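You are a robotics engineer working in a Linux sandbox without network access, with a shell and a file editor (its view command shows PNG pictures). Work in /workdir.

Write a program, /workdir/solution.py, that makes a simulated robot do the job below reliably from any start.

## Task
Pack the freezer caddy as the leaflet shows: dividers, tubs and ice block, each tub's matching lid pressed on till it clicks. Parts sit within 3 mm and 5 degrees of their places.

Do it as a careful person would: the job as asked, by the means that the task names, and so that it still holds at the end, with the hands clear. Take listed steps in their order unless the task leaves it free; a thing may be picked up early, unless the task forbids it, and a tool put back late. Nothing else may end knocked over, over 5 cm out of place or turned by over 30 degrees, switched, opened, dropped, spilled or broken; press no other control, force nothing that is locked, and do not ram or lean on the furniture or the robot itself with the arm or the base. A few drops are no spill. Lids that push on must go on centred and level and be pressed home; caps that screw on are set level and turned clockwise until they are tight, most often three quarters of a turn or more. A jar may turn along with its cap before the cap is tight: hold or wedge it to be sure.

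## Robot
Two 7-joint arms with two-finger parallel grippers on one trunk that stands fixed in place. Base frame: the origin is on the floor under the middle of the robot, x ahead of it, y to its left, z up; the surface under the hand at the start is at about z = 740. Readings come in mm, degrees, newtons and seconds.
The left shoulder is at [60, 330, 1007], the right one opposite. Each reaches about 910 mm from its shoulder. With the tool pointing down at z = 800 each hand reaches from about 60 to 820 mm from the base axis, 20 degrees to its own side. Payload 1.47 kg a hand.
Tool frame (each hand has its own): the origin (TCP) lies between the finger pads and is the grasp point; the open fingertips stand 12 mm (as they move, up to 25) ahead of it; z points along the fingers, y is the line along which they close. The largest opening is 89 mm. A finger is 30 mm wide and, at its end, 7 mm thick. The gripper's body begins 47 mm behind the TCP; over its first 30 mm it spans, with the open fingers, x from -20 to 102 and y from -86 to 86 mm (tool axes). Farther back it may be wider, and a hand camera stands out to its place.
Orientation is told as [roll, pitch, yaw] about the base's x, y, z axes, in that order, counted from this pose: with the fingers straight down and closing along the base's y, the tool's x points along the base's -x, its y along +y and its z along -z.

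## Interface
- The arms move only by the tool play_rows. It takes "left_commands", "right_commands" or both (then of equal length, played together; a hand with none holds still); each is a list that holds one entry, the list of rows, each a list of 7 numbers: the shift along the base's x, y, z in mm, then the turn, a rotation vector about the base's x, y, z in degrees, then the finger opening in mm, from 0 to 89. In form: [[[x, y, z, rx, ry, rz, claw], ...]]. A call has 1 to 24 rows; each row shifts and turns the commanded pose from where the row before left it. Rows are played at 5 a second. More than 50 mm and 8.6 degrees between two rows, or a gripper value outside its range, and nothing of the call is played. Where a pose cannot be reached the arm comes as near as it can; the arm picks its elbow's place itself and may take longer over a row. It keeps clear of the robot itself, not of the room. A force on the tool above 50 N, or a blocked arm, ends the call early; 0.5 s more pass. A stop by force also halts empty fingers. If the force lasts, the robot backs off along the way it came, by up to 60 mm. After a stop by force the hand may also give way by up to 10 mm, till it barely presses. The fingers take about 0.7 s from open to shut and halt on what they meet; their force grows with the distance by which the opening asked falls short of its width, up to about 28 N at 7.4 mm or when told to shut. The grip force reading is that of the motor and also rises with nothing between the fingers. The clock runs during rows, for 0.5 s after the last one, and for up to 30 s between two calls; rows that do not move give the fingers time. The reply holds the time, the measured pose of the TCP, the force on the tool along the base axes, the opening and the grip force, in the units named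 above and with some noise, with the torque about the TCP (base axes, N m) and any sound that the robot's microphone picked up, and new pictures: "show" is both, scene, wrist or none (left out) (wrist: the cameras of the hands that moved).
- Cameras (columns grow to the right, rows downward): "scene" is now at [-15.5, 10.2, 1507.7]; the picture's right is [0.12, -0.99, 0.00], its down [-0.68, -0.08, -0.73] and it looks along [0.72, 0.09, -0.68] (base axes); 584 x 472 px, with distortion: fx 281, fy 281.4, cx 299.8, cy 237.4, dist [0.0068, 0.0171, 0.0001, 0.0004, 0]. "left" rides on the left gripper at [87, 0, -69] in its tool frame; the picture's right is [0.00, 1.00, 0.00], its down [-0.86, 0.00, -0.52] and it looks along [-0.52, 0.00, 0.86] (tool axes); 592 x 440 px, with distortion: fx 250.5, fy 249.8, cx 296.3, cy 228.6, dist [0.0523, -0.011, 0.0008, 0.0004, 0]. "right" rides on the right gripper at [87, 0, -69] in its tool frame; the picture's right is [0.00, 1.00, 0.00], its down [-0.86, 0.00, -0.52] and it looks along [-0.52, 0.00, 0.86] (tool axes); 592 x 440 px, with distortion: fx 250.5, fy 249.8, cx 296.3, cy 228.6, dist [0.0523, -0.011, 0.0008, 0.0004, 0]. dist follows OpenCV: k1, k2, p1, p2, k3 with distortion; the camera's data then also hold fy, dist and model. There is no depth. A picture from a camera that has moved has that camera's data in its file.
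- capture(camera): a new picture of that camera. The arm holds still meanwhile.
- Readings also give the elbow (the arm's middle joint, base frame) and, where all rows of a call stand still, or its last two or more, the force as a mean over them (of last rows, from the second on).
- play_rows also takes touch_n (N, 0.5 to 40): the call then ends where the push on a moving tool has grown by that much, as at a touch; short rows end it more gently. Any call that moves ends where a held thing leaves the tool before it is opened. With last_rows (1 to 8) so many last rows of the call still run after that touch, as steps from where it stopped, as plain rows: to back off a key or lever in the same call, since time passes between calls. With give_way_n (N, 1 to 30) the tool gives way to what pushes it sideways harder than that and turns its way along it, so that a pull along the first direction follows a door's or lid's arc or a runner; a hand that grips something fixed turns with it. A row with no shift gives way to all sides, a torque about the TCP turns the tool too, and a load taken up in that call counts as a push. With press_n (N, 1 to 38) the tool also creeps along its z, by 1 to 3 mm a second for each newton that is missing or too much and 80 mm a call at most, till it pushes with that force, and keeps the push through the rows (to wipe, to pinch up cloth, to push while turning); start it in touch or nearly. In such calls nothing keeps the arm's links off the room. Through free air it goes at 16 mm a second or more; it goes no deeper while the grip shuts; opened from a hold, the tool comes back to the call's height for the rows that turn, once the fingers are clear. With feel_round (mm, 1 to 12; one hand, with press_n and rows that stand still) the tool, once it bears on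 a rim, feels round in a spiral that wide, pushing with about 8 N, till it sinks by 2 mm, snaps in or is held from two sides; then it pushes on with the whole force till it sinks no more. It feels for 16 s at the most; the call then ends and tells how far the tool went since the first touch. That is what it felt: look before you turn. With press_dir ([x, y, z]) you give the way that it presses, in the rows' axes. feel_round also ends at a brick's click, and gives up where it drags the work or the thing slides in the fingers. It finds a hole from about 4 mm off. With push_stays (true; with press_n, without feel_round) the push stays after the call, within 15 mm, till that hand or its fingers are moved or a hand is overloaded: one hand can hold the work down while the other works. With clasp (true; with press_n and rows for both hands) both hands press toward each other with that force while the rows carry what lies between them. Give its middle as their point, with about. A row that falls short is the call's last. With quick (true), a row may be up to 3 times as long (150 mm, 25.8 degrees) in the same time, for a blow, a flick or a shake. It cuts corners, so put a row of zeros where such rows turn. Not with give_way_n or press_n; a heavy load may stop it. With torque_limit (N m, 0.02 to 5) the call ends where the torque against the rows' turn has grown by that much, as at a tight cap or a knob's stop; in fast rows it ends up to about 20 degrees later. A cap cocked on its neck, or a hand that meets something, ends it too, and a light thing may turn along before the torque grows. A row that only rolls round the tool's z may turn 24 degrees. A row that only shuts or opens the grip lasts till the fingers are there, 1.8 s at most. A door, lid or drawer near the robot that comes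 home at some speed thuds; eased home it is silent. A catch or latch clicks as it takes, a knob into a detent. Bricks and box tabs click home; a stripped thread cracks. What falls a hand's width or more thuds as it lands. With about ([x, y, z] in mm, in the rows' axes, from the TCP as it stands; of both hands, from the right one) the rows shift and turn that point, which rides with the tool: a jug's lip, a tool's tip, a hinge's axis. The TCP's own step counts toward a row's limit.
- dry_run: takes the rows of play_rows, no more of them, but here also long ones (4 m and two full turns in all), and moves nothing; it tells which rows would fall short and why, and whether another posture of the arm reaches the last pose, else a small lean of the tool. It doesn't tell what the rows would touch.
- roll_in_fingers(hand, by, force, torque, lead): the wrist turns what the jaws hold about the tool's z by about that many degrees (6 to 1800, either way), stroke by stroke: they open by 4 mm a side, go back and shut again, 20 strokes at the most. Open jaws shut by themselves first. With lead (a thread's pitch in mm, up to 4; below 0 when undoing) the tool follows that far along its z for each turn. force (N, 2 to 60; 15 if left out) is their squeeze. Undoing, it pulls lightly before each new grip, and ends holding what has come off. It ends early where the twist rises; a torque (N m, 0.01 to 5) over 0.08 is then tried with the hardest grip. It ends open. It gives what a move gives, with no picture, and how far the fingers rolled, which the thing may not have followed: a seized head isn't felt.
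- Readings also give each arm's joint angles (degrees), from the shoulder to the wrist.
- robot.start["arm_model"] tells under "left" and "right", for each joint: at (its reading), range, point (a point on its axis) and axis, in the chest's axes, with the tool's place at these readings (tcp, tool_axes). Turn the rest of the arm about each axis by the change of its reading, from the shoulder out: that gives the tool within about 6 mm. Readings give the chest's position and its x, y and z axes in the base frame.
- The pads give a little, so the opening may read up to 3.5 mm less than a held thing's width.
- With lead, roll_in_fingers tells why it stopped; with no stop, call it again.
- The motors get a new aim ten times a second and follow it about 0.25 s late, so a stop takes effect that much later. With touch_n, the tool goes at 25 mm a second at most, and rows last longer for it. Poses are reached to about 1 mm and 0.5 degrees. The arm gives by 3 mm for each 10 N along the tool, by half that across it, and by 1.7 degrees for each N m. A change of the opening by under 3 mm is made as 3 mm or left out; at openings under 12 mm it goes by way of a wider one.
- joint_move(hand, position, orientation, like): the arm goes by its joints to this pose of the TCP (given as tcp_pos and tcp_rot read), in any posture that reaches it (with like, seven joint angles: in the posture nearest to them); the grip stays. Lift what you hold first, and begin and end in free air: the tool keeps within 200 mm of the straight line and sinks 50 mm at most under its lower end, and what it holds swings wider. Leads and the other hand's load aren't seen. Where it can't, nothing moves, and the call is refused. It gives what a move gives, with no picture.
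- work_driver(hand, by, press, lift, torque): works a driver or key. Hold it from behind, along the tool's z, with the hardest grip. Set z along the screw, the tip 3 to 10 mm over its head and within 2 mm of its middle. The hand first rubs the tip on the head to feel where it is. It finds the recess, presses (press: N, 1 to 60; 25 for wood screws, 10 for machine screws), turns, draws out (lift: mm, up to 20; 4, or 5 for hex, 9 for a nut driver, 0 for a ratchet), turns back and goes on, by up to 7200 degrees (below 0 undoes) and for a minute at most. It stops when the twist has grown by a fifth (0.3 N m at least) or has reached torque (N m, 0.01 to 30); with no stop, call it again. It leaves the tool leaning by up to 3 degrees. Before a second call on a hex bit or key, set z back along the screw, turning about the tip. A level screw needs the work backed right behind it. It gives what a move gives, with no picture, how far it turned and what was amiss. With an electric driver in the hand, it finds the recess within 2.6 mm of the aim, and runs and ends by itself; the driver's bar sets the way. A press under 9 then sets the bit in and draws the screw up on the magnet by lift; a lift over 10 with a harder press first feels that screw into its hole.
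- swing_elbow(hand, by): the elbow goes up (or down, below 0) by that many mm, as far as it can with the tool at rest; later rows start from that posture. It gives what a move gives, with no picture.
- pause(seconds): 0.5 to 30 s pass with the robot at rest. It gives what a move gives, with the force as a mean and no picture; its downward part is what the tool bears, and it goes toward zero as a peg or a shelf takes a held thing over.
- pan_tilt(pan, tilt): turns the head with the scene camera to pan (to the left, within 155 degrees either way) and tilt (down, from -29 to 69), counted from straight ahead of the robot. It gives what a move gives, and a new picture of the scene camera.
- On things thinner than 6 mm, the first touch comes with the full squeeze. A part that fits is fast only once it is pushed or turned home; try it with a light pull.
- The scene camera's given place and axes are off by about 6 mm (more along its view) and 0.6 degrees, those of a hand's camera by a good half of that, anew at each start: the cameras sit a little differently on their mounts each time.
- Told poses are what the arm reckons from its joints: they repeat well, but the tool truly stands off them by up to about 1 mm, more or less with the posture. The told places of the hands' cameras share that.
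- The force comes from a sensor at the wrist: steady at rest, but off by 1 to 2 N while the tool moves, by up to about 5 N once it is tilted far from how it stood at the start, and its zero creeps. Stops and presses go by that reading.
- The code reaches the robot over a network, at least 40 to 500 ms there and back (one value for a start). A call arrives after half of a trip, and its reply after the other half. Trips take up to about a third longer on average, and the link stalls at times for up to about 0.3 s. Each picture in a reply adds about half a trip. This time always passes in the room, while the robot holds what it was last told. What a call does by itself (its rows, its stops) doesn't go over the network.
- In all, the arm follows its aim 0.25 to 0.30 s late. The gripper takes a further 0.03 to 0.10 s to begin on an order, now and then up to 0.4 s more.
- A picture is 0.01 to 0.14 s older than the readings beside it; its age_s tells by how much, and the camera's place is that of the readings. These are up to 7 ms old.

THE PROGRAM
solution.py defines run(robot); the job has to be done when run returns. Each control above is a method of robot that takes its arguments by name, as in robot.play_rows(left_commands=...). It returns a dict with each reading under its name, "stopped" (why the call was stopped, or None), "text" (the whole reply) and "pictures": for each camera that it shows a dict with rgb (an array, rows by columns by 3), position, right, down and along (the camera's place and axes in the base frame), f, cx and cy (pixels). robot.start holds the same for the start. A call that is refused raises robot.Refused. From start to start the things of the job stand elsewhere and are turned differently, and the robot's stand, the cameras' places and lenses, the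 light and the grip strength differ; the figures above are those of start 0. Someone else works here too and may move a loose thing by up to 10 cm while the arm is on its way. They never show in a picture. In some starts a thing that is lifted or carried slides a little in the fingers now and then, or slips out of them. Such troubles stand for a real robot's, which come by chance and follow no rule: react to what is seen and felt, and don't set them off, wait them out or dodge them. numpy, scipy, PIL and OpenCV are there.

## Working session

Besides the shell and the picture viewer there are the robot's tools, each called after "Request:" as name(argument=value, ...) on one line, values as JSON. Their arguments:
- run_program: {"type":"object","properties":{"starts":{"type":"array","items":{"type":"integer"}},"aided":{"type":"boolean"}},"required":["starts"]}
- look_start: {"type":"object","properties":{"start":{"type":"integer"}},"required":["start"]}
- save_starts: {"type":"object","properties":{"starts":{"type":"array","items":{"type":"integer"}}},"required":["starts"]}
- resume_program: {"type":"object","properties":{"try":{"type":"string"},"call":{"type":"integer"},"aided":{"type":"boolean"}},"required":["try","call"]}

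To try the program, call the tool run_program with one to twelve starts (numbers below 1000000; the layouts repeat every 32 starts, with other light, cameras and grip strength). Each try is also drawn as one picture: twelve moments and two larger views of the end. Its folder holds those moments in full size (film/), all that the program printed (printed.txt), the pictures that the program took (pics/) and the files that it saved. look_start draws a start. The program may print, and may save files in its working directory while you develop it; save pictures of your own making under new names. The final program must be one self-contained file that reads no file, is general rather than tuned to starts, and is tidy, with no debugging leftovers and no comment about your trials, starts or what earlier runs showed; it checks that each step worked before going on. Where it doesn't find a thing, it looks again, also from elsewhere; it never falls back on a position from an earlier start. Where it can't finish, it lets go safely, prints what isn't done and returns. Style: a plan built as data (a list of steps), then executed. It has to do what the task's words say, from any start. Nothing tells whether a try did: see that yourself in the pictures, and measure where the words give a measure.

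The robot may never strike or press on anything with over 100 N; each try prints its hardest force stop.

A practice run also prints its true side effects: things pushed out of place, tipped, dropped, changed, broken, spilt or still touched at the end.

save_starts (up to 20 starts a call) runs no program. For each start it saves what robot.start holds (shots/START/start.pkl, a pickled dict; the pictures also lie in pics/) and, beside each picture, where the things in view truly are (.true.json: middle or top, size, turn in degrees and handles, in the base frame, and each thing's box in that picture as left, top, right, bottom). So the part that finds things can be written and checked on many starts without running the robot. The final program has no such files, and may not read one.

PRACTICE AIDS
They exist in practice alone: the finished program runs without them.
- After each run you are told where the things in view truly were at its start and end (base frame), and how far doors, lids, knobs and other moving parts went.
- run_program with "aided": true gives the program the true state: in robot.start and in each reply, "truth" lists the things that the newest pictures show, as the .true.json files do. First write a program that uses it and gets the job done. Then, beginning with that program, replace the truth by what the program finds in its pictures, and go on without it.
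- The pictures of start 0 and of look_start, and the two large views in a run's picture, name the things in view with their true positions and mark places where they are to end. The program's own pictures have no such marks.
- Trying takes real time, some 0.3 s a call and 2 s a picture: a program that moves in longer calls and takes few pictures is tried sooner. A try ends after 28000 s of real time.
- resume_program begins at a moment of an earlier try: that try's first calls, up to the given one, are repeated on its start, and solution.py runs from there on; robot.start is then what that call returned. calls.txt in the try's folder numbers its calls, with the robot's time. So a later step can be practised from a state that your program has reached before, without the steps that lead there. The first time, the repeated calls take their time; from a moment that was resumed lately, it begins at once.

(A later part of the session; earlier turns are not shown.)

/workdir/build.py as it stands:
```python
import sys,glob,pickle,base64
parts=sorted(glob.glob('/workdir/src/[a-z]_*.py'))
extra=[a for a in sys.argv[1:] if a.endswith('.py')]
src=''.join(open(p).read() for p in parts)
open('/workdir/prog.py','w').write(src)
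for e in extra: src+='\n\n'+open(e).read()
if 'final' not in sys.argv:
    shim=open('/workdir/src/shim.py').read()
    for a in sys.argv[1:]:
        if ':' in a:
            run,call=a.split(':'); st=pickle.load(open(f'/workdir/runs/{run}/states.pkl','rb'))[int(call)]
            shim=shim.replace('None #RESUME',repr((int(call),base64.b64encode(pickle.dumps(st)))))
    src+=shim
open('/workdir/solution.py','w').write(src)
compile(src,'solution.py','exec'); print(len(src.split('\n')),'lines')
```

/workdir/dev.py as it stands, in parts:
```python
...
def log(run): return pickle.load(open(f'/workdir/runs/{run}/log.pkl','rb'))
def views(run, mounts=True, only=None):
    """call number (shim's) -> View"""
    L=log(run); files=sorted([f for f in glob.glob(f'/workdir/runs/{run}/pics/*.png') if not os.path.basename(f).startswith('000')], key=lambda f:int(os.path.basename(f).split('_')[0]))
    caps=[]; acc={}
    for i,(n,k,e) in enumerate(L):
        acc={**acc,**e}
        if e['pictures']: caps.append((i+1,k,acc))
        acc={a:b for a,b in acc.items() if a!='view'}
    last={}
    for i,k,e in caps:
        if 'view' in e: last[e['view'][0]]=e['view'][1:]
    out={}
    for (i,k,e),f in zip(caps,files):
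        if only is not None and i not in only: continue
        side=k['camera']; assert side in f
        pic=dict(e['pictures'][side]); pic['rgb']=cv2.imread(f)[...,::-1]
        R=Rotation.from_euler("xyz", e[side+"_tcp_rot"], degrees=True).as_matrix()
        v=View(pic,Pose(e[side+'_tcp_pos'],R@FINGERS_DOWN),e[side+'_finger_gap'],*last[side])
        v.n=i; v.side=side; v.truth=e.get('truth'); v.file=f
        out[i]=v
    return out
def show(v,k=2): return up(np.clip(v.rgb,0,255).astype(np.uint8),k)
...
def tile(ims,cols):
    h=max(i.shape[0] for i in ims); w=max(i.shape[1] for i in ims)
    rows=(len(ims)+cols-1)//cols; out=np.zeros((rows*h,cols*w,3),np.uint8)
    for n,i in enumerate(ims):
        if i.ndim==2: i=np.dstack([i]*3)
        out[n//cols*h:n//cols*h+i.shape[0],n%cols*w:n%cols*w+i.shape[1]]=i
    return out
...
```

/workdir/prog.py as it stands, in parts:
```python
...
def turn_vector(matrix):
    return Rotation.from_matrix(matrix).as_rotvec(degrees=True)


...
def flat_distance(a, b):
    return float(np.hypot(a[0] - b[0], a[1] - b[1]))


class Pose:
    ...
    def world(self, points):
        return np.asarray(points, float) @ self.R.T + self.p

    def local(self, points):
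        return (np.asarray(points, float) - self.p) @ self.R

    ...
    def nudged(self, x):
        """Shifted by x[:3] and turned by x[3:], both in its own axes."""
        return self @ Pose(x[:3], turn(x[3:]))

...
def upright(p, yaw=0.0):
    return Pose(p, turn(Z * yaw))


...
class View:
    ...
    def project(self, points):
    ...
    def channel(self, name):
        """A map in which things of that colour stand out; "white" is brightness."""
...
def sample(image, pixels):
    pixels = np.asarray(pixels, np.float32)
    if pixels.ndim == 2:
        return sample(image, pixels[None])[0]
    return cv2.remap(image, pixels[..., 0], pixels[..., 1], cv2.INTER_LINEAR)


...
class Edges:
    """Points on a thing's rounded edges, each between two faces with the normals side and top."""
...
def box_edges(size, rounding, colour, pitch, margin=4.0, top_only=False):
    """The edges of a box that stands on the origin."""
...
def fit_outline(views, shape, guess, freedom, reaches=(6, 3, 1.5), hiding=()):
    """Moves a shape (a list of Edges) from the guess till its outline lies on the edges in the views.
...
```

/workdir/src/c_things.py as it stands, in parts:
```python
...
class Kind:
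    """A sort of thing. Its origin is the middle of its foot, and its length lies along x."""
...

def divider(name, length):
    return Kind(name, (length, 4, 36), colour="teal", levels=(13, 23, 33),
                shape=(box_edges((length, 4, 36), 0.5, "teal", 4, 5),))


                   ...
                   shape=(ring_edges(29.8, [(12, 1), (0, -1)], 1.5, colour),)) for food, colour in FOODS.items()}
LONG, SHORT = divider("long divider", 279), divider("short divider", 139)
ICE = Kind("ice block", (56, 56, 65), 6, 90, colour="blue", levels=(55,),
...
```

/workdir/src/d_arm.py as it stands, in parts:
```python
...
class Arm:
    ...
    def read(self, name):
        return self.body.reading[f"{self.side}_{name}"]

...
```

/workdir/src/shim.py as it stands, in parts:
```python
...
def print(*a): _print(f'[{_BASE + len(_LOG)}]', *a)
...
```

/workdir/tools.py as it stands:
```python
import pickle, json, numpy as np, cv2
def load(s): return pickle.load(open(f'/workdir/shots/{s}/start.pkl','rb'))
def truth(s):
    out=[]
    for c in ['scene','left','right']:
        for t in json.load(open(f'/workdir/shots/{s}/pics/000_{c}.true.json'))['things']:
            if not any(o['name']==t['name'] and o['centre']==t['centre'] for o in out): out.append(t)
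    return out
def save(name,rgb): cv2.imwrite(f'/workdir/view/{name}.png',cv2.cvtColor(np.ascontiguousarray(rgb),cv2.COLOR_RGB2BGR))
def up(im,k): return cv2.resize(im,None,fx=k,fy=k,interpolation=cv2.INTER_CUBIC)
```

```bash
cd /workdir && cat > /tmp/a.py <<'E'
from dev import *
L=log('011_start0')
for i in list(range(231,238))+list(range(265,len(L))):
    n,k,e=L[i]
    print(i+1,n,{a:(np.round(b,1).tolist() if 'commands' in a else b) for a,b in k.items()} if n!='capture' else '')
    if n!='capture': print('   ',[l for l in e['text'].split('\n') if not l.startswith(('left_','chest','head','right_joint','right_elbow'))])
E
PYTHONPATH=. python3 /tmp/a.py | cut -c1-700; tail -5 runs/011_start0/calls.txt; ls runs/011_start0
```

```text
268 431.3 s capture
269 432.9 s play_rows
270 433.0 s capture
271 434.5 s play_rows
272 435.8 s play_rows
calls.txt
film
film.png
log.pkl
pics
printed.txt
solution.py
states.pklTraceback (most recent call last):
  File "/tmp/a.py", line 1, in <module>
    from dev import *
  File "/workdir/dev.py", line 1, in <module>
    import pickle, glob, json, os, numpy as np, cv2
ModuleNotFoundError: No module named 'cv2'
```

```bash
cd /workdir && python3 /tmp/a.py | cut -c1-700
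```

```text
232 play_rows {'right_commands': [[[-0.0, -0.0, -3.3, -0.0, -0.0, 0.0, 72.0], [-0.0, -0.0, -3.3, -0.0, -0.0, 0.0, 72.0], [-0.0, -0.0, -3.3, -0.0, -0.0, 0.0, 72.0], [-0.0, -0.0, -3.3, -0.0, -0.0, 0.0, 72.0], [-0.0, -0.0, -3.3, -0.0, -0.0, 0.0, 72.0], [0.0, 0.0, 0.0, 0.0, 0.0, -0.0, 72.0]]], 'touch_n': 5}
    ['time: 385.5', 'right_tcp_pos: [747.1, -260.5, 769.6]', 'right_tcp_rot: [0.0, 14.9, 169.8]', 'right_ft_force: [-0.1, -0.1, 0.4]', 'right_torque: [0.01, 0.01, 0.0]', 'right_finger_gap: 71.5', 'right_grasp_force: 0.0', "right joints allow a turn about the tool's z of: [190.0, -220.0]"]
233 capture 
234 play_rows {'right_commands': [[[0.0, 0.0, 0.0, 0.0, 0.0, 0.0, 51.0], [0.0, 0.0, 0.0, 0.0, 0.0, 0.0, 51.0]]]}
    ['time: 387.5', 'right_tcp_pos: [747.0, -260.6, 769.6]', 'right_tcp_rot: [0.0, 14.9, 169.8]', 'right_ft_force: [0.0, -0.3, 0.5]', 'right_mean force: [-0.03, -0.21, 0.45]', 'right_torque: [0.04, 0.03, 0.0]', 'right_finger_gap: 59.3', 'right_grasp_force: 27.6', "right joints allow a turn about the tool's z of: [190.0, -220.0]"]
235 capture 
236 play_rows {'right_commands': [[[0.0, 0.0, 4.7, -0.0, -0.0, 0.0, 51.0], [0.0, 0.0, 4.7, 0.0, 0.0, 0.0, 51.0], [0.0, 0.0, 4.7, 0.0, 0.0, 0.0, 51.0], [0.0, 0.0, 0.0, 0.0, 0.0, -0.0, 51.0]]]}
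    ['time: 389.1', 'right_tcp_pos: [746.7, -260.5, 783.8]', 'right_tcp_rot: [0.0, 14.9, 169.8]', 'right_ft_force: [-0.1, -0.2, 0.1]', 'right_torque: [0.03, 0.0, 0.0]', 'right_finger_gap: 59.3', 'right_grasp_force: 27.6', "right joints allow a turn about the tool's z of: [190.0, -220.0]"]
237 play_rows {'right_commands': [[[0.0, -0.0, 8.9, -0.0, -0.0, 0.0, 51.0], [0.0, -0.1, 22.2, -0.0, -0.0, 0.0, 51.0], [0.0, -0.1, 22.2, -0.0, -0.0, 0.0, 51.0], [0.0, -0.0, 8.9, -0.0, -0.0, 0.0, 51.0], [0.0, 0.0, 0.0, 0.0, 0.0, -0.0, 51.0]]]}
    ['time: 390.8', 'right_tcp_pos: [747.4, -261.3, 845.9]', 'right_tcp_rot: [0.0, 14.9, 170.3]', 'right_ft_force: [0.2, -0.4, 0.0]', 'right_torque: [0.05, 0.03, 0.0]', 'right_finger_gap: 59.3', 'right_grasp_force: 27.4', "right joints allow a turn about the tool's z of: [190.0, -210.0]"]
238 play_rows {'right_commands': [[[-7.0, 14.0, 0.0, -0.0, -0.0, 1.9, 51.0], [-17.4, 35.1, 0.0, -0.0, -0.0, 4.7, 51.0], [-17.4, 35.1, 0.0, -0.0, -0.0, 4.7, 51.0], [-17.4, 35.1, 0.0, 0.0, -0.0, 4.7, 51.0], [-17.5, 35.1, 0.0, 0.0, -0.0, 4.7, 51.0], [-17.5, 35.1, 0.0, 0.0, -0.0, 4.7, 51.0], [-17.5, 35.1, 0.0, 0.0, -0.0, 4.7, 51.0], [-17.5, 35.1, 0.0, 0.0, -0.0, 4.7, 51.0], [-17.5, 35.1, 0.0, 0.0, -0.0, 4.7, 51.0], [-17.5, 35.1, 0.0, 0.0, -0.0, 4.7, 51.0], [-17.5, 35.1, 0.0, 0.0, -0.0, 4.7, 51.0], [-7.0, 14.0, 0.0, 0.0, -0.0, 1.9, 51.0], [0.0, -0.0, 0.0, -0.0, -0.0, -0.0, 51.0]]]}
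    ['time: 394.0', 'right_tcp_pos: [557.9, 117.9, 845.8]', 'right_tcp_rot: [0.1, 15.0, -138.6]', 'right_ft_force: [0.3, -0.5, 0.3]', 'right_torque: [0.06, 0.06, 0.01]', 'right_finger_gap: 59.3', 'right_grasp_force: 26.8', "right joints allow a turn about the tool's z of: [210.0, -200.0]"]
266 play_rows {'right_commands': [[[5.2, 6.3, 0.0, 0.0, -0.0, 0.0, 72.0], [13.1, 15.6, 0.0, 0.0, -0.0, 0.0, 72.0], [13.1, 15.6, 0.0, 0.0, -0.0, 0.0, 72.0], [5.2, 6.3, 0.0, 0.0, -0.0, 0.0, 72.0], [0.0, 0.0, -8.6, 0.0, 0.0, 0.0, 72.0], [0.0, 0.0, -21.4, 0.0, 0.0, 0.0, 72.0], [0.0, 0.0, -21.4, 0.0, 0.0, 0.0, 72.0], [0.0, 0.0, -8.6, 0.0, 0.0, 0.0, 72.0], [0.0, 0.0, 0.0, -0.0, 0.0, -0.0, 72.0]]]}
    ['time: 429.2', 'right_tcp_pos: [734.6, -177.6, 784.4]', 'right_tcp_rot: [-0.1, 4.8, -130.1]', 'right_ft_force: [-0.2, 0.1, -0.1]', 'right_torque: [0.0, -0.05, -0.01]', 'right_finger_gap: 72.0', 'right_grasp_force: 0.1', "right joints allow a turn about the tool's z of: [240.0, -150.0]"]
267 play_rows {'right_commands': [[[0.0, -0.0, -3.3, 0.0, -0.0, 0.0, 72.0], [0.0, -0.0, -3.3, 0.0, -0.0, 0.0, 72.0], [0.0, -0.0, -3.3, 0.0, -0.0, 0.0, 72.0], [0.0, -0.0, -3.3, 0.0, -0.0, 0.0, 72.0], [0.0, -0.0, -3.3, 0.0, -0.0, 0.0, 72.0], [0.0, 0.0, 0.0, -0.0, 0.0, -0.0, 72.0]]], 'touch_n': 5}
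    ['time: 431.2', 'right_tcp_pos: [734.9, -177.8, 767.2]', 'right_tcp_rot: [-0.1, 5.4, -130.1]', 'right_ft_force: [-0.3, -0.2, 0.0]', 'right_torque: [0.03, -0.04, 0.0]', 'right_finger_gap: 72.0', 'right_grasp_force: 0.1', "right joints allow a turn about the tool's z of: [240.0, -150.0]"]
268 capture 
269 play_rows {'right_commands': [[[0.0, 0.0, 0.0, 0.0, 0.0, 0.0, 51.0], [0.0, 0.0, 0.0, 0.0, 0.0, 0.0, 51.0]]]}
    ['time: 432.9', 'right_tcp_pos: [735.2, -177.8, 767.6]', 'right_tcp_rot: [-0.1, 5.4, -130.1]', 'right_ft_force: [-0.2, -0.1, 0.1]', 'right_mean force: [-0.23, -0.15, 0.07]', 'right_torque: [0.01, -0.04, -0.01]', 'right_finger_gap: 60.1', 'right_grasp_force: 22.7', "right joints allow a turn about the tool's z of: [240.0, -150.0]"]
270 capture 
271 play_rows {'right_commands': [[[0.0, 0.0, 4.7, 0.0, -0.0, 0.0, 51.0], [0.0, 0.0, 4.7, 0.0, 0.0, 0.0, 51.0], [0.0, 0.0, 4.7, 0.0, 0.0, 0.0, 51.0], [0.0, 0.0, 0.0, -0.0, 0.0, -0.0, 51.0]]]}
    ['time: 434.5', 'right_tcp_pos: [734.8, -177.8, 781.7]', 'right_tcp_rot: [-0.1, 5.4, -130.1]', 'right_ft_force: [-0.3, -0.2, -0.4]', 'right_torque: [0.04, -0.04, -0.01]', 'right_finger_gap: 60.1', 'right_grasp_force: 23.2', "right joints allow a turn about the tool's z of: [240.0, -150.0]"]
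272 play_rows {'right_commands': [[[0.0, 0.0, 8.9, -0.0, 0.0, 0.0, 51.0], [0.0, 0.0, 22.3, -0.1, 0.0, 0.0, 51.0], [0.0, 0.0, 22.3, -0.1, 0.0, 0.0, 51.0], [0.0, 0.0, 8.9, -0.0, 0.0, 0.0, 51.0], [0.0, 0.0, 0.0, -0.0, 0.0, -0.0, 51.0]]]}
    ['time: 435.8', 'right_tcp_pos: [734.0, -177.4, 844.3]', 'right_tcp_rot: [0.1, 4.9, -130.1]', 'right_ft_force: [-0.5, 0.0, 0.0]', 'right_torque: [0.01, -0.06, -0.02]', 'right_finger_gap: 50.7', 'right_grasp_force: 0.0', "right joints allow a turn about the tool's z of: [230.0, -140.0]", 'stopped in row 5 (right hand): the held thing left the tool; the commanded pose is now the measured one']
```

```bash
cd /workdir && cat > /tmp/a.py <<'E'
from dev import *
V=views('011_start0',only=[233,235,268,270])
save('a',tile([show(V[i],2)[300:880,250:950] for i in (233,235,268,270)],2))
E
python3 /tmp/a.py
```

```text
(no output)
```

View /workdir/view/a.png

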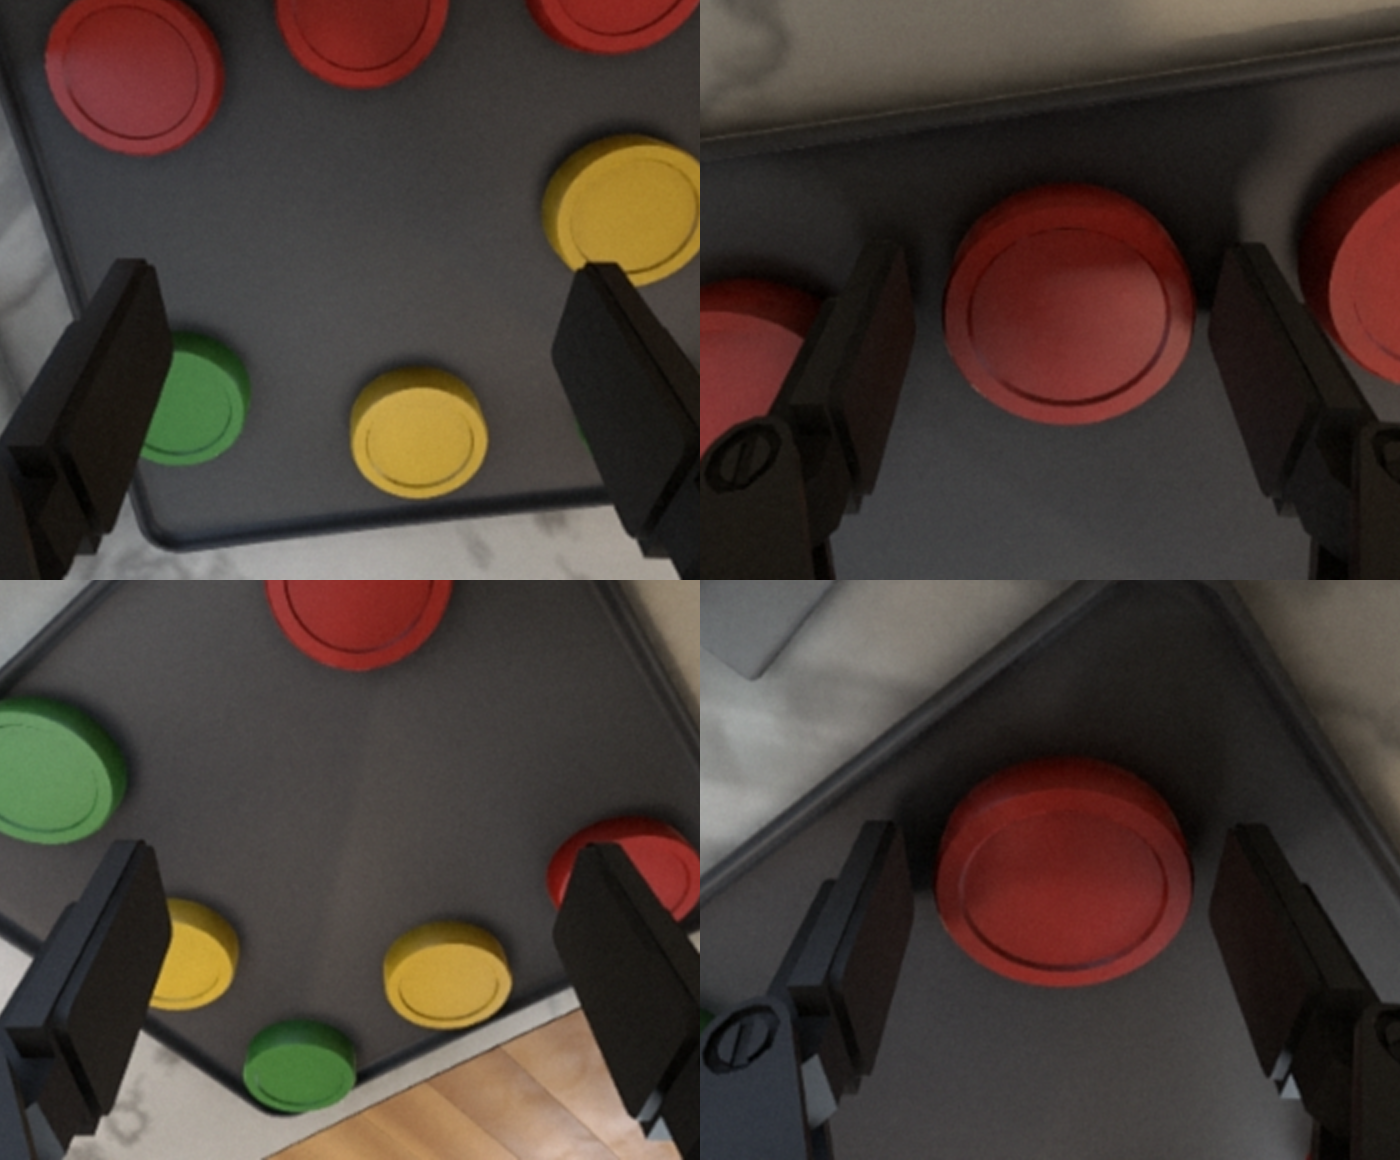

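```bash
cd /workdir && ls runs/011_start0/pics | head -40; ls runs/010_start0/pics | head; grep -c capture runs/011_start0/calls.txt; head -3 runs/011_start0/calls.txt
```

```text
265_left.json
265_left.png
268_right.json
268_right.png
271_right.json
271_right.png
273_right.json
273_right.png
278_right.json
278_right.png
280_right.json
280_right.png
282_right.json
282_right.png
303_right.json
303_right.png
305_right.json
305_right.png
308_right.json
308_right.png
310_right.json
310_right.png
202_left.json
202_left.png
204_left.json
204_left.png
206_left.json
206_left.png
208_left.json
208_left.png
211_left.json
211_left.png
100
1 4.8 s play_rows
2 7.3 s play_rows
3 7.4 s capture
```

```bash
cd /workdir && python3 - <<'E'
s=open('dev.py').read()
s=s.replace("    out={}\n    for (i,k,e),f in zip(caps,files):","    out={}; files=files[len(files)-len(caps):]\n    for (i,k,e),f in zip(caps,files):")
open('dev.py','w').write(s)
E
python3 /tmp/a.py
```

```text
(no output)
```

View /workdir/view/a.png

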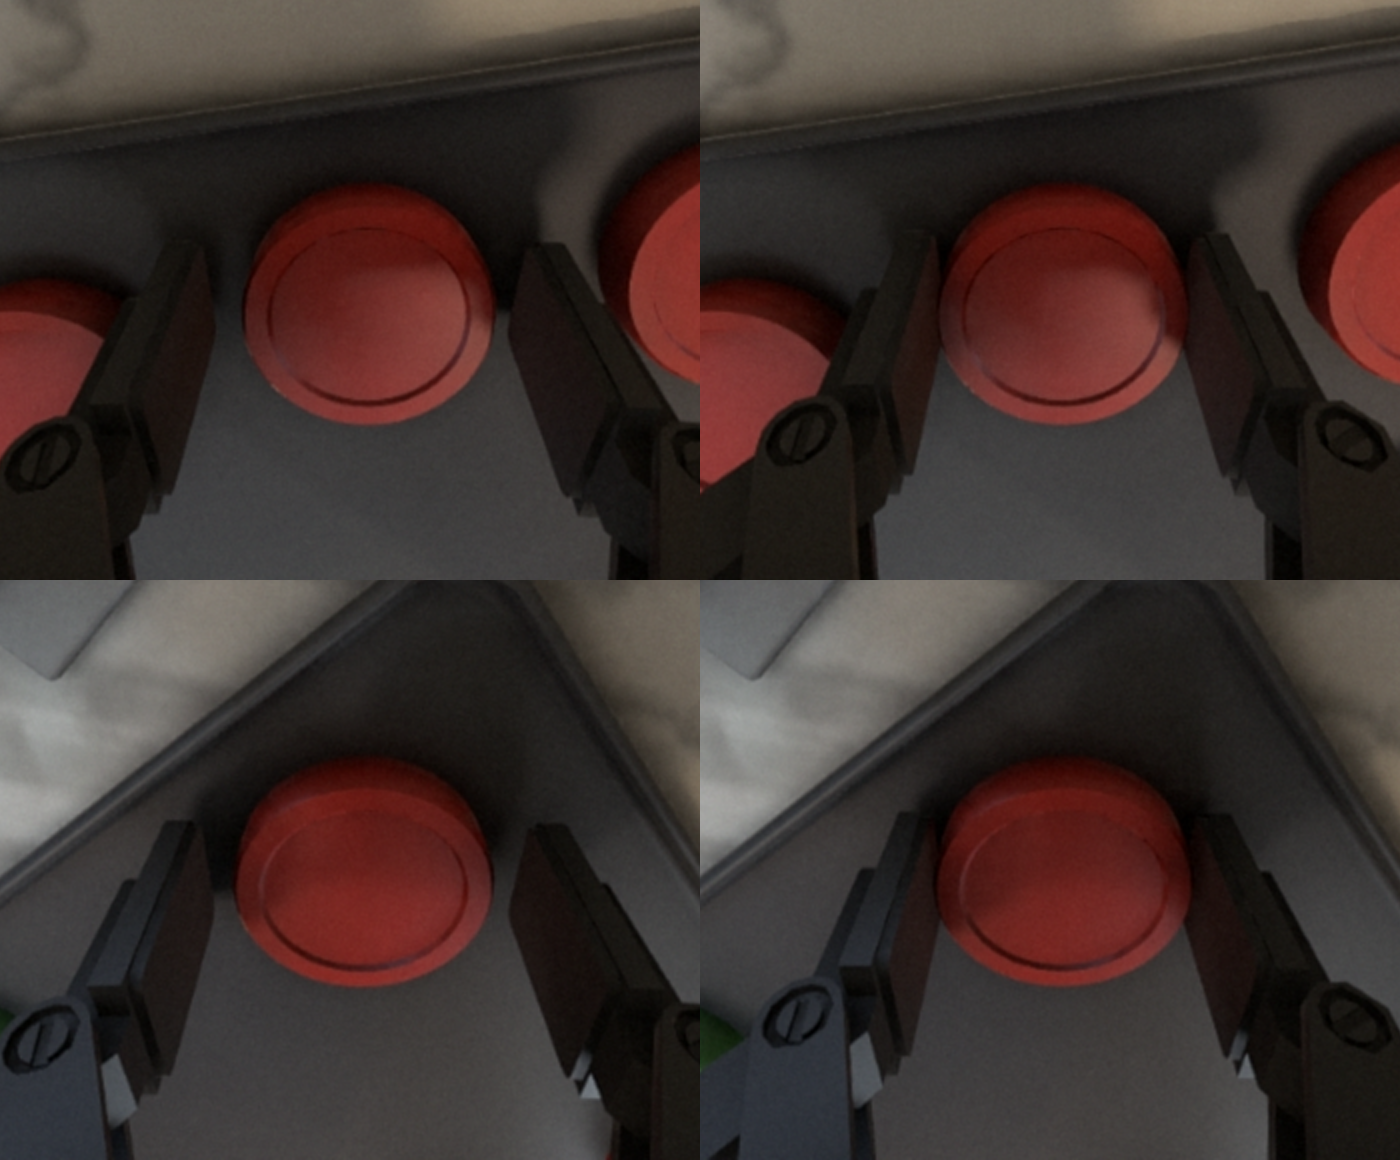

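```bash
cd /workdir && ls runs; grep -v '^~' runs/009_start0/printed.txt | cut -c1-150 | head -40;  grep -v '^~' runs/010_start0/printed.txt | cut -c1-150 | head -30
```

```text
003_start0
004_start0
004_start1
005_start0
006_start0
007_start0
007_start13
007_start21
007_start24
007_start5
007_start8
008_start0
009_start0
010_start0
011_start0
[56] survey [585.2   63.59 740.  ] -88.98282667800027 [('tomato tub', array([588.45, 453.88])), ('tomato tub', array([671.1 , 363.83])), ('broth tub',
[56] STEP the long divider at 0, 0 mm from the caddy's middle
[59] take long divider left cost 1.5 at [785.03  55.76 743.63] 95.95603394301708 moved [-0.15  0.25 -0.37] 0.9912280701754386 113 tilt [ 0. 30.  0.] l
[63] gripped 3.9 25.6 [ 0.  -0.6  0.2] [-0.56  0.53  0.15]
[66] lifted 3.9 [ 0.2 -0.7 -0.2] [0.14, 0.04, -0.01]
[68] caddy (array([583.15,  61.78, 738.07]), -88.98136506975148, array([-2.05, -1.8 , -1.93]), 0.8355263157894737, 254, array([0.27, 0.08, 0.25, 0.  ,
[71] lowered True [ 0.64  0.03 -0.18] [ 0.1 -0.5  0.8] [0.08, 0.02, -0.01] time: 136.2
left_tcp_pos: [581.7, 179.2, 786.8]
left_tcp_rot: [-0.1, 30.1, 91.0]
left_ft_force: [0.1, -0.5, 0.8]
left_torque: [0.08, 0.02, -0.01]
left_finger_gap: 3.9
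left_grasp_force: 25.8
left_joint angles: [33.3, 31.9, -29.4, 112.3, 61.3, 53.3, -125.4]
left_elbow: [235.9, 245.1, 1231.9]
right_tcp
[76] left (array([-0.54, -0.3 , -1.32]), 0.9296116504854369, array([-2.08,  0.28,  7.09])) 0.9963503649635036 273
[76] STEP the short divider at -70, 0 mm from the caddy's middle
[78] take short divider left cost 0.4 at [704.79 126.11 743.88] 95.88082399659014 moved [-0.48 -0.13 -0.12] 0.9701492537313433 130 tilt [ 0. 10.  0.] 
[82] gripped 3.9 25.6 [ 0.  -0.5  2. ] [0.34 0.19 0.87]
[85] lifted 3.9 [ 0.4 -0.4 -0.2] [0.06, 0.05, -0.01]
[87] caddy (array([582.67,  60.36, 738.99]), -88.84447192543024, array([-0.48, -1.42, -1.01]), 0.9162303664921466, 350, array([0.12, 0.06, 0.13, 0.  ,
[90] lowered True [0.14 0.14 0.47] [ 0.  -0.4  0.7] [0.08, 0.04, 0.01] time: 162.7
left_tcp_pos: [542.1, 129.7, 785.5]
left_tcp_rot: [0.1, 10.2, -178.8]
left_ft_force: [0.0, -0.4, 0.7]
left_torque: [0.08, 0.04, 0.01]
left_finger_gap: 3.9
left_grasp_force: 26.1
left_joint angles: [77.0, 35.7, -53.5, 122.7, 44.8, 32.9, -5.3]
left_elbow: [144.9, 148.1, 1227.1]
right_tcp_p
[95] left (array([-1.  , -1.15, -0.81]), 0.905, array([-70.29,   0.11,   5.01])) 1.0 134
[95] STEP the short divider at 0, 0 mm from the caddy's middle
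[97] take short divider left cost 0.5 at [720.51 -29.06 743.74] 96.03356260604893 moved [-0.59  0.35 -0.26] 1.0 115 tilt [ 0. 20.  0.] lean [0. 0. 0.]
[101] gripped 3.9 25.8 [0.5 0.1 3. ] [ 0.26 -0.09  1.46]
[104] lifted 3.9 [ 0.6 -0.6  0. ] [0.1, 0.08, -0.03]
[106] caddy (array([581.53,  59.43, 738.69]), -88.75172207392592, array([-1.14, -0.94, -1.31]), 0.9176136363636364, 323, array([0.1 , 0.08, 0.14, 0.  
[109] lowered True [0.64 0.02 3.86] [0.3 0.1 1. ] [0.0, 0.02, 0.01] time: 190.8
left_tcp_pos: [538.7, 58.5, 790.3]
[188] survey [579.76  57.94 740.  ] -88.6835622593876 [('yellow lid', array([ 559.81, -255.93])), ('yellow lid', array([ 650.79, -349.61])), ('green l
[188] STEP 6 the tomato tub at 35, 35 mm from the caddy's middle
[191] take tomato tub left cost 1.0 at [781.08 255.55 745.5 ] 104.03624439239502 moved [0.47 0.32 1.5 ] 0.96875 62 tilt [ 0. 10.  0.] lean [0. 0. 0.]
[195] gripped 52.8 28.1 [ 0.5 -0.5  2.7] [0.19 0.52 1.41]
[198] lifted 52.8 [ 0.2 -0.5 -0.9] [0.07, 0.01, 0.01]
[200] caddy (array([579.6 ,  58.64, 738.99]), -88.69700610190333, array([-0.16,  0.7 , -1.01]), 0.9572649572649573, 224, array([0.12, 0.06, 0.18, 0.  
[203] lowered True [1.02 0.65 1.41] [ 0.2 -0.6  0.7] [0.11, 0.06, 0.01] stopped in row 23 (left hand): the force on the tool changed by as much as was
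[208] left (array([-0.03, -0.23, -1.27]), 0.9782016348773842, array([34.16, 34.73,  2.75])) 1.0 63
[208] STEP 7 the broth tub at 105, 35 mm from the caddy's middle
[210] take broth tub left cost 0.3 at [701.76 467.95 743.5 ] 90.0 moved [ 0.06  0.28 -0.5 ] 0.84375 54 tilt [0. 0. 0.] lean [0. 0. 0.]
[214] gripped 53.3 27.8 [ 0.3 -0.4  0.4] [ 0.54 -0.05 -0.02]
[217] lifted 53.3 [ 0.1 -0.8 -1.1] [0.12, 0.0, 0.0]
[219] caddy (array([579.52,  58.85, 738.98]), -88.65240150941484, array([-0.08,  0.21, -1.02]), 0.9852216748768473, 200, array([0.1 , 0.07, 0.26, 0.  
[222] lowered True [ 1.13  0.1  -0.12] [ 0.4 -0.2  0.5] [0.06, 0.03, 0.0] stopped in row 24 (left hand): the force on the tool changed by as much as w
[227] left (array([ 0.13, -0.63, -1.28]), 0.9224137931034483, array([105.38,  35.74,   4.85])) 0.9166666666666666 55
[227] STEP 8 the red lid at -105, 35 mm from the caddy's middle
[230] take red lid right cost 1.1 at [ 745.82 -260.68  742.38] 45.0 moved [-0.55  0.01 -1.62] 1.0 64 tilt [ 0. 15.  0.] lean [0. 0. 0.]
[234] gripped 59.3 27.2 [-0.1 -0.2  0.5] [0.71 0.   0.45]
[237] lifted 59.3 [0.1 0.  0.1] [0.01, 0.03, 0.0]
[239] caddy (array([581.81,  60.24, 739.04]), -88.75889925197855, array([ 2.3 ,  1.39, -0.96]), 0.9491525423728814, 224, array([0.09, 0.07, 0.17, 0.  
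[239] tub (array([ 1.27, -1.2 , -1.75]), 0.953125, 61)
[242] lowered True [-0.07  0.17  1.35] [ 0.2 -0.2  1. ] [0.0, 0.03, 0.01] stopped in row 9 (right hand): the force on the tool changed by as much as w
[244] pressed 10 [1.13 0.77 1.35] [-2.5 -2.4 10.1] 0 None ['time: 401.0', "right joints allow a turn about the tool's z of: [200.0, -190.0]"]
[245] pressed 20 [2.83 2.37 0.85] [-4.2 -4.4 19.7] 0 None ['time: 402.6', "right joints allow a turn about the tool's z of: [200.0, -190.0]"]
[246] pressed 30 [ 4.53  3.77 -3.75] [-4.3 -4.5 26.5] 0 None ['time: 404.3', "right joints allow a turn about the tool's z of: [200.0, -190.0]", 'hear
Traceback (most recent call last):
  File "solution.py", line 1063, in run
    try: _run(_Proxy(robot))
         ~~~~^^^^^^^^^^^^^^^
  File "solution.py", line 1011, in run
```

```bash
cd /workdir && cat > /tmp/a.py <<'E'
from dev import *
V=views('009_start0',only=[68,70,87,89,106,108])
print(list(V))
save('a',tile([show(V[i],1) for i in V],3))
E
python3 /tmp/a.py
```

```text
[68, 70, 87, 89, 106, 108]
```

View /workdir/view/a.png

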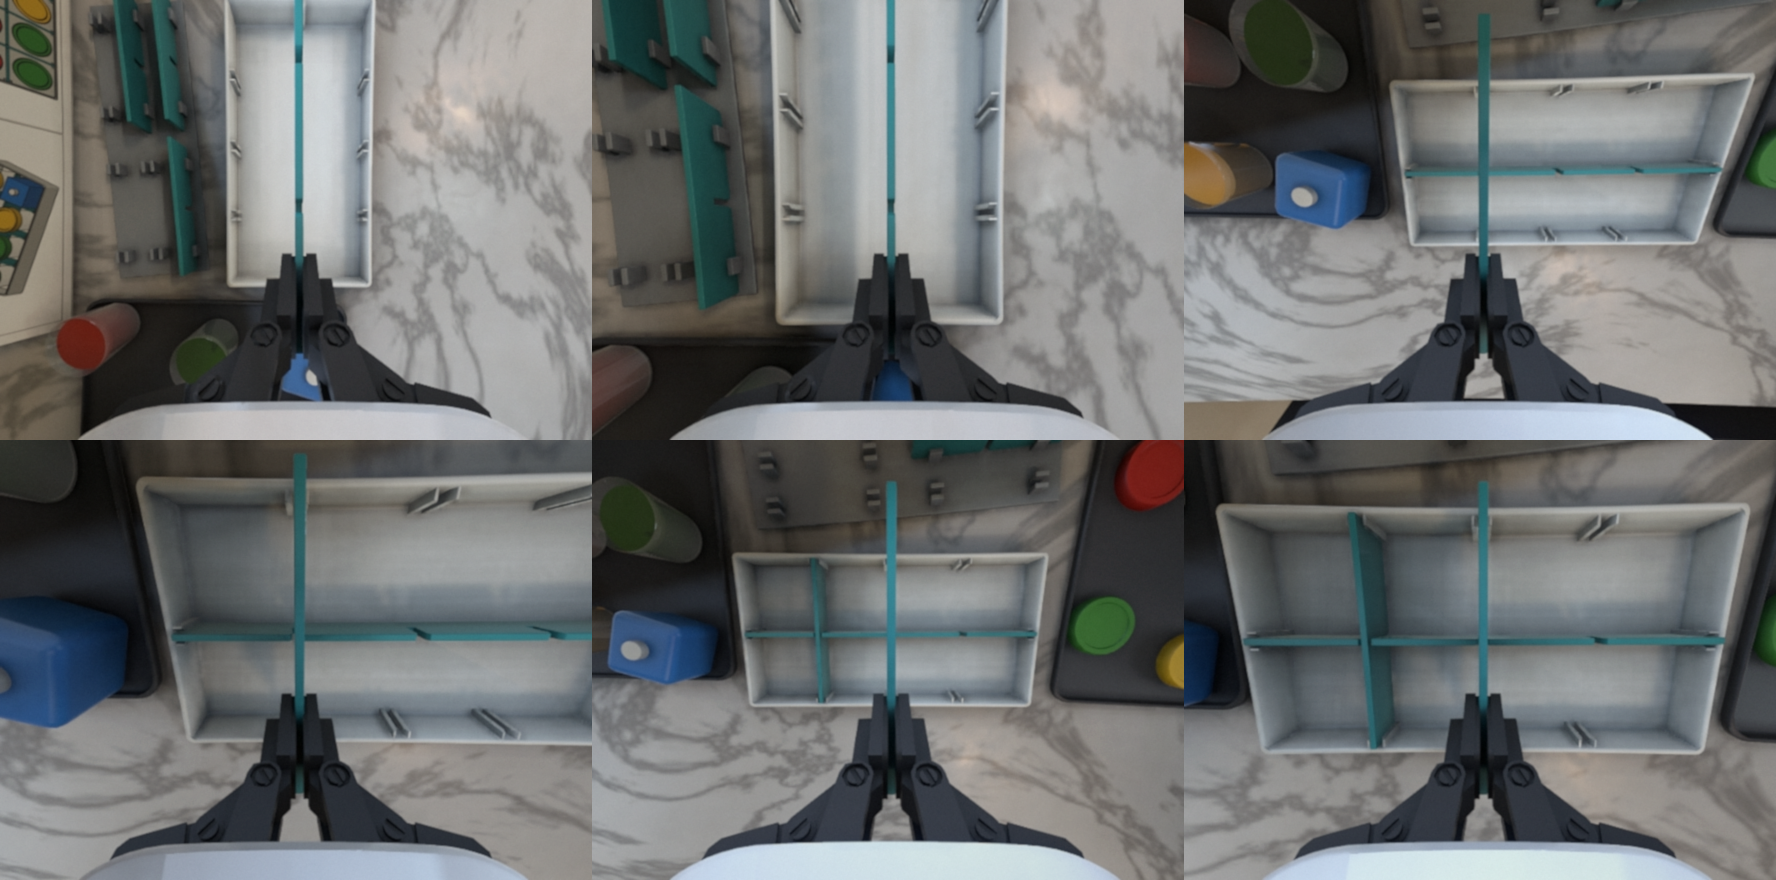

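```bash
cd /workdir && cat > /tmp/a.py <<'E'
from dev import *
V=views('009_start0',only=[65,64,68,70,87,89,106,108])
for i,v in V.items():
    print(i,[ (t['name'],t.get('middle') or t.get('top'),t.get('turn')) for t in v.truth if 'divider' in t['name']])
print(V[68].truth[0])
v=V[68]
t=[t for t in v.truth if 'long' in t['name']]
E
python3 /tmp/a.py | cut -c1-600
```

```text
64 [('long divider', None, None), ('short divider', None, None), ('short divider', None, None), ('short divider', None, None)]
68 [('long divider', None, None), ('short divider', None, None), ('short divider', None, None), ('short divider', None, None)]
70 [('long divider', None, None), ('short divider', None, None), ('short divider', None, None), ('short divider', None, None)]
87 [('long divider', None, None), ('short divider', None, None), ('short divider', None, None), ('short divider', None, None)]
89 [('long divider', None, None), ('short divider', None, None), ('short divider', None, None), ('short divider', None, None)]
106 [('long divider', None, None), ('short divider', None, None), ('short divider', None, None), ('short divider', None, None)]
108 [('long divider', None, None), ('short divider', None, None), ('short divider', None, None), ('short divider', None, None)]
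{'name': 'freezer caddy', 'centre': [584.0, 62.0, 758.0], 'size': [288.0, 148.0, 36.0], 'yaw': -89.0, 'tilt': 0, 'foot_top_z': [740.0, 776.0]}
```

```bash
cd /workdir && cat > /tmp/a.py <<'E'
from dev import *
V=views('009_start0',only=[64,68,70,83,87,89,102,106,108])
for i,v in V.items():
    print(i,[ (t['centre'],t['yaw'],t['tilt']) for t in v.truth if 'divider' in t['name'] and t['centre'][2]>764 or t['name']=='long divider'])
v=V[70]
t=[t for t in v.truth if 'long' in t['name']][0]
pose=upright(np.array(t['centre'])-Z*18,t['yaw'])
xs=np.arange(-140,140,0.25)
pr=sample(v.channel('teal'),v.project(pose.world(np.c_[xs,0*xs,0*xs+36])))
g=np.gradient(pr)
for k in range(1,len(xs)-1):
    if abs(g[k])>1.5 and abs(g[k])>=abs(g[k-1]) and abs(g[k])>abs(g[k+1]): print(xs[k],g[k],pr[k])
E
python3 /tmp/a.py | cut -c1-600
```

```text
64 [([784.0, 57.0, 762.0], -84.0, 3)]
68 [([586.0, 64.0, 895.0], -89.0, 0)]
70 [([583.0, 62.0, 803.0], -89.0, 0)]
83 [([584.0, 62.0, 762.0], -89.0, 0)]
87 [([584.0, 62.0, 762.0], -89.0, 0), ([582.0, 132.0, 895.0], 1.0, 0)]
89 [([584.0, 62.0, 762.0], -89.0, 0), ([581.0, 131.0, 802.0], 1.0, 0)]
102 [([583.0, 61.0, 762.0], -89.0, 0)]
106 [([583.0, 61.0, 762.0], -89.0, 0), ([581.0, 60.0, 893.0], 1.0, 2)]
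108 [([583.0, 61.0, 762.0], -89.0, 0), ([580.0, 60.0, 800.0], 1.0, 2)]
-97.75 1.5896864 27.18634
-96.25 1.9605751 37.37346
-72.5 -3.4550152 51.56253
-65.75 3.447319 43.700718
-4.0 -5.279255 52.66214
3.5 2.6510906 64.421
22.75 -34.475685 59.08037
```

```bash
cd /workdir && cp -r src src_v1 && python3 - <<'E'
s=open('src/c_things.py').read()
s=s.replace('''def divider(name, length):
    return Kind(name, (length, 4, 36), colour="teal", levels=(13, 23, 33),
                shape=(box_edges((length, 4, 36), 0.5, "teal", 4, 5),))
''','''def divider(name, length, notches=()):
    """A plate on edge. Its ends and the dark notches in its top edge tell where it lies lengthwise."""
    ends = [(-length / 2, -1), (length / 2, 1)] + [(x - 3.5 * side, side) for x in notches for side in (-1, 1)]
    marks = [((x, y, 36), Y, side * X, 0 * Z) for x, side in ends for y in (-0.9, -0.3, 0.3, 0.9)]
    return Kind(name, (length, 4, 36), colour="teal", levels=(13, 23, 33),
                shape=(box_edges((length, 4, 36), 0.5, "teal", 4, 5),
                       Edges(*np.array(marks).transpose(1, 0, 2), 0, "teal")))
''')
s=s.replace('divider("long divider", 279)','divider("long divider", 279, (-70, 0, 70))')
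open('src/c_things.py','w').write(s)
E
python3 build.py; cat > /tmp/a.py <<'E'
from dev import *
import itertools
V=views('009_start0')
print(list(V))
for i,kind in ((59,LONG),(62,LONG),(64,LONG),(68,LONG),(70,LONG),(78,SHORT),(81,SHORT),(83,SHORT),(87,SHORT),(89,SHORT),(97,SHORT),(100,SHORT),(106,SHORT),(108,SHORT)):
    v=V[i]
    t=min([t for t in v.truth if t['name']==kind.name],key=lambda t:flat_distance(t['centre'],v.tool.world((35,0,25))))
    pose=upright(np.array(t['centre'])-Z*18,t['yaw'])
    out=[]
    for dx,free in ((0,(3,3,0.7,0,0,1)),(3,(3,3,0.7,0,0,1)),(-3,(3,3,0.7,0,0,1)),(0,(3,3,3,0,4,1))):
        f=fit_outline([v],kind.shape,pose.nudged(np.r_[dx,0,0,0,0,0]),free)
        out.append(f"{pose.local(f.pose.p)} {turn_vector(pose.R.T@f.pose.R)[1:]} {f.support:.2f}")
    print(i,t['tilt'],' | '.join(out),f.doubt)
E
python3 /tmp/a.py | cut -c1-600
```

```text
1090 lines
[3, 5, 7, 9, 11, 13, 15, 17, 19, 22, 24, 26, 28, 30, 32, 34, 36, 38, 41, 43, 45, 47, 50, 52, 54, 56, 59, 62, 64, 68, 70, 72, 76, 78, 81, 83, 87, 89, 91, 95, 97, 100, 102, 106, 108, 110, 114, 116, 119, 121, 125, 127, 129, 133, 135, 138, 140, 144, 146, 148, 152, 154, 157, 159, 163, 165, 167, 171, 174]
59 0 [ 0.94 -0.09 -0.7 ] [ 0.   -0.05] 0.96 | [ 0.97 -0.09 -0.71] [ 0.   -0.05] 0.96 | [ 0.95 -0.09 -0.64] [ 0.   -0.05] 0.96 | [ 1.16 -0.09 -0.77] [-0.43 -0.06] 0.96 [0.33 0.11 0.87 0.   0.85 0.08]
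62 0 [ 0.96 -0.3  -0.96] [ 0.  -0.2] 0.89 | [ 0.99 -0.3  -0.93] [ 0.  -0.2] 0.88 | [ 0.95 -0.29 -0.96] [ 0.  -0.2] 0.89 | [ 0.79 -0.26 -2.31] [ 0.84 -0.18] 0.91 [0.15 0.1  0.51 0.   0.4  0.08]
64 3 [ 0.34 -1.27 -0.49] [0.   0.07] 0.87 | [ 0.7  -1.26 -0.81] [0.   0.07] 0.90 | [ 0.37 -1.27 -0.5 ] [0.   0.06] 0.88 | [ 0.84 -1.22 -1.86] [0.5  0.08] 0.88 [0.26 0.08 0.66 0.   0.61 0.1 ]
68 0 [ 1.45 -0.81 -0.32] [0.  0.4] 0.90 | [ 1.5  -0.81 -0.46] [0.  0.4] 0.90 | [ 1.4  -0.81 -0.26] [0.  0.4] 0.90 | [ 3.55 -0.78 -2.35] [-2.6   0.39] 0.93 [1.6  0.09 0.52 0.   2.4  0.1 ]
70 0 [ 0.57 -0.85 -0.68] [0.   0.08] 0.86 | [ 0.58 -0.85 -0.68] [0.   0.08] 0.85 | [ 0.51 -0.85 -0.63] [0.   0.08] 0.85 | [ 0.58 -0.84 -1.53] [0.65 0.08] 0.93 [0.19 0.09 0.43 0.   0.38 0.1 ]
78 0 [ 0.85 -0.31 -0.49] [ 0.   -0.12] 0.97 | [ 0.87 -0.31 -0.5 ] [ 0.   -0.12] 0.97 | [ 0.84 -0.31 -0.49] [ 0.   -0.12] 0.97 | [ 1.25 -0.31  0.08] [-1.19 -0.11] 0.97 [0.78 0.07 1.94 0.   2.22 0.1 ]
81 0 [ 0.54 -0.12 -0.6 ] [ 0.   -0.17] 1.00 | [ 0.55 -0.12 -0.62] [ 0.   -0.17] 1.00 | [ 0.52 -0.12 -0.59] [ 0.   -0.16] 1.00 | [ 0.55 -0.12  0.11] [-1.27 -0.14] 1.00 [0.11 0.06 1.24 0.   1.84 0.08]
83 0 [ 0.48 -0.39 -0.58] [ 0.   -0.07] 1.00 | [ 0.47 -0.39 -0.62] [ 0.   -0.07] 1.00 | [ 0.46 -0.39 -0.57] [ 0.   -0.07] 1.00 | [ 0.5  -0.38 -0.21] [-0.79 -0.06] 1.00 [0.12 0.09 1.2  0.   1.83 0.14]
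87 0 [-1.58 -1.36 -0.4 ] [ 0.   -0.07] 0.99 | [-1.57 -1.35 -0.46] [ 0.   -0.07] 0.97 | [-1.63 -1.36 -0.33] [ 0.   -0.07] 0.99 | [-1.31 -1.34 -2.06] [ 1.37 -0.12] 0.96 [0.18 0.1  1.2  0.   2.03 0.15]
89 0 [-1.64 -1.01 -0.66] [0.   0.29] 1.00 | [-1.72 -1.01 -0.49] [0.   0.29] 0.99 | [-1.76 -1.01 -0.36] [0.   0.29] 0.99 | [-1.5  -1.03 -2.19] [1.78 0.27] 1.00 [0.14 0.1  1.15 0.   2.01 0.14]
97 0 [ 0.99 -0.6  -0.6 ] [0.   0.03] 1.00 | [ 1.04 -0.6  -0.65] [0.   0.03] 1.00 | [ 0.89 -0.6  -0.5 ] [0.   0.03] 1.00 | [ 1.08 -0.61 -1.18] [-0.33  0.04] 1.00 [0.57 0.07 1.05 0.   3.38 0.1 ]
100 0 [ 1.08 -0.43 -0.92] [ 0.   -0.06] 1.00 | [ 1.06 -0.43 -0.96] [ 0.   -0.06] 1.00 | [ 1.02 -0.44 -0.93] [ 0.   -0.06] 1.00 | [ 0.84 -0.44 -0.38] [-2.23 -0.05] 1.00 [0.29 0.06 0.99 0.   2.69 0.09]
106 2 [-1.61 -0.42 -0.15] [0.   0.38] 1.00 | [-1.59 -0.42 -0.17] [0.   0.38] 1.00 | [-1.62 -0.42 -0.14] [0.   0.38] 1.00 | [-1.53 -0.42 -0.41] [0.81 0.36] 1.00 [0.3  0.1  0.78 0.   2.96 0.16]
108 2 [-1.64 -0.6  -0.52] [0.   0.36] 1.00 | [-1.66 -0.6  -0.46] [0.   0.35] 1.00 | [-1.66 -0.6  -0.5 ] [0.   0.36] 1.00 | [-1.42 -0.61 -1.17] [2.64 0.37] 1.00 [0.34 0.1  0.62 0.   3.15 0.16]
```

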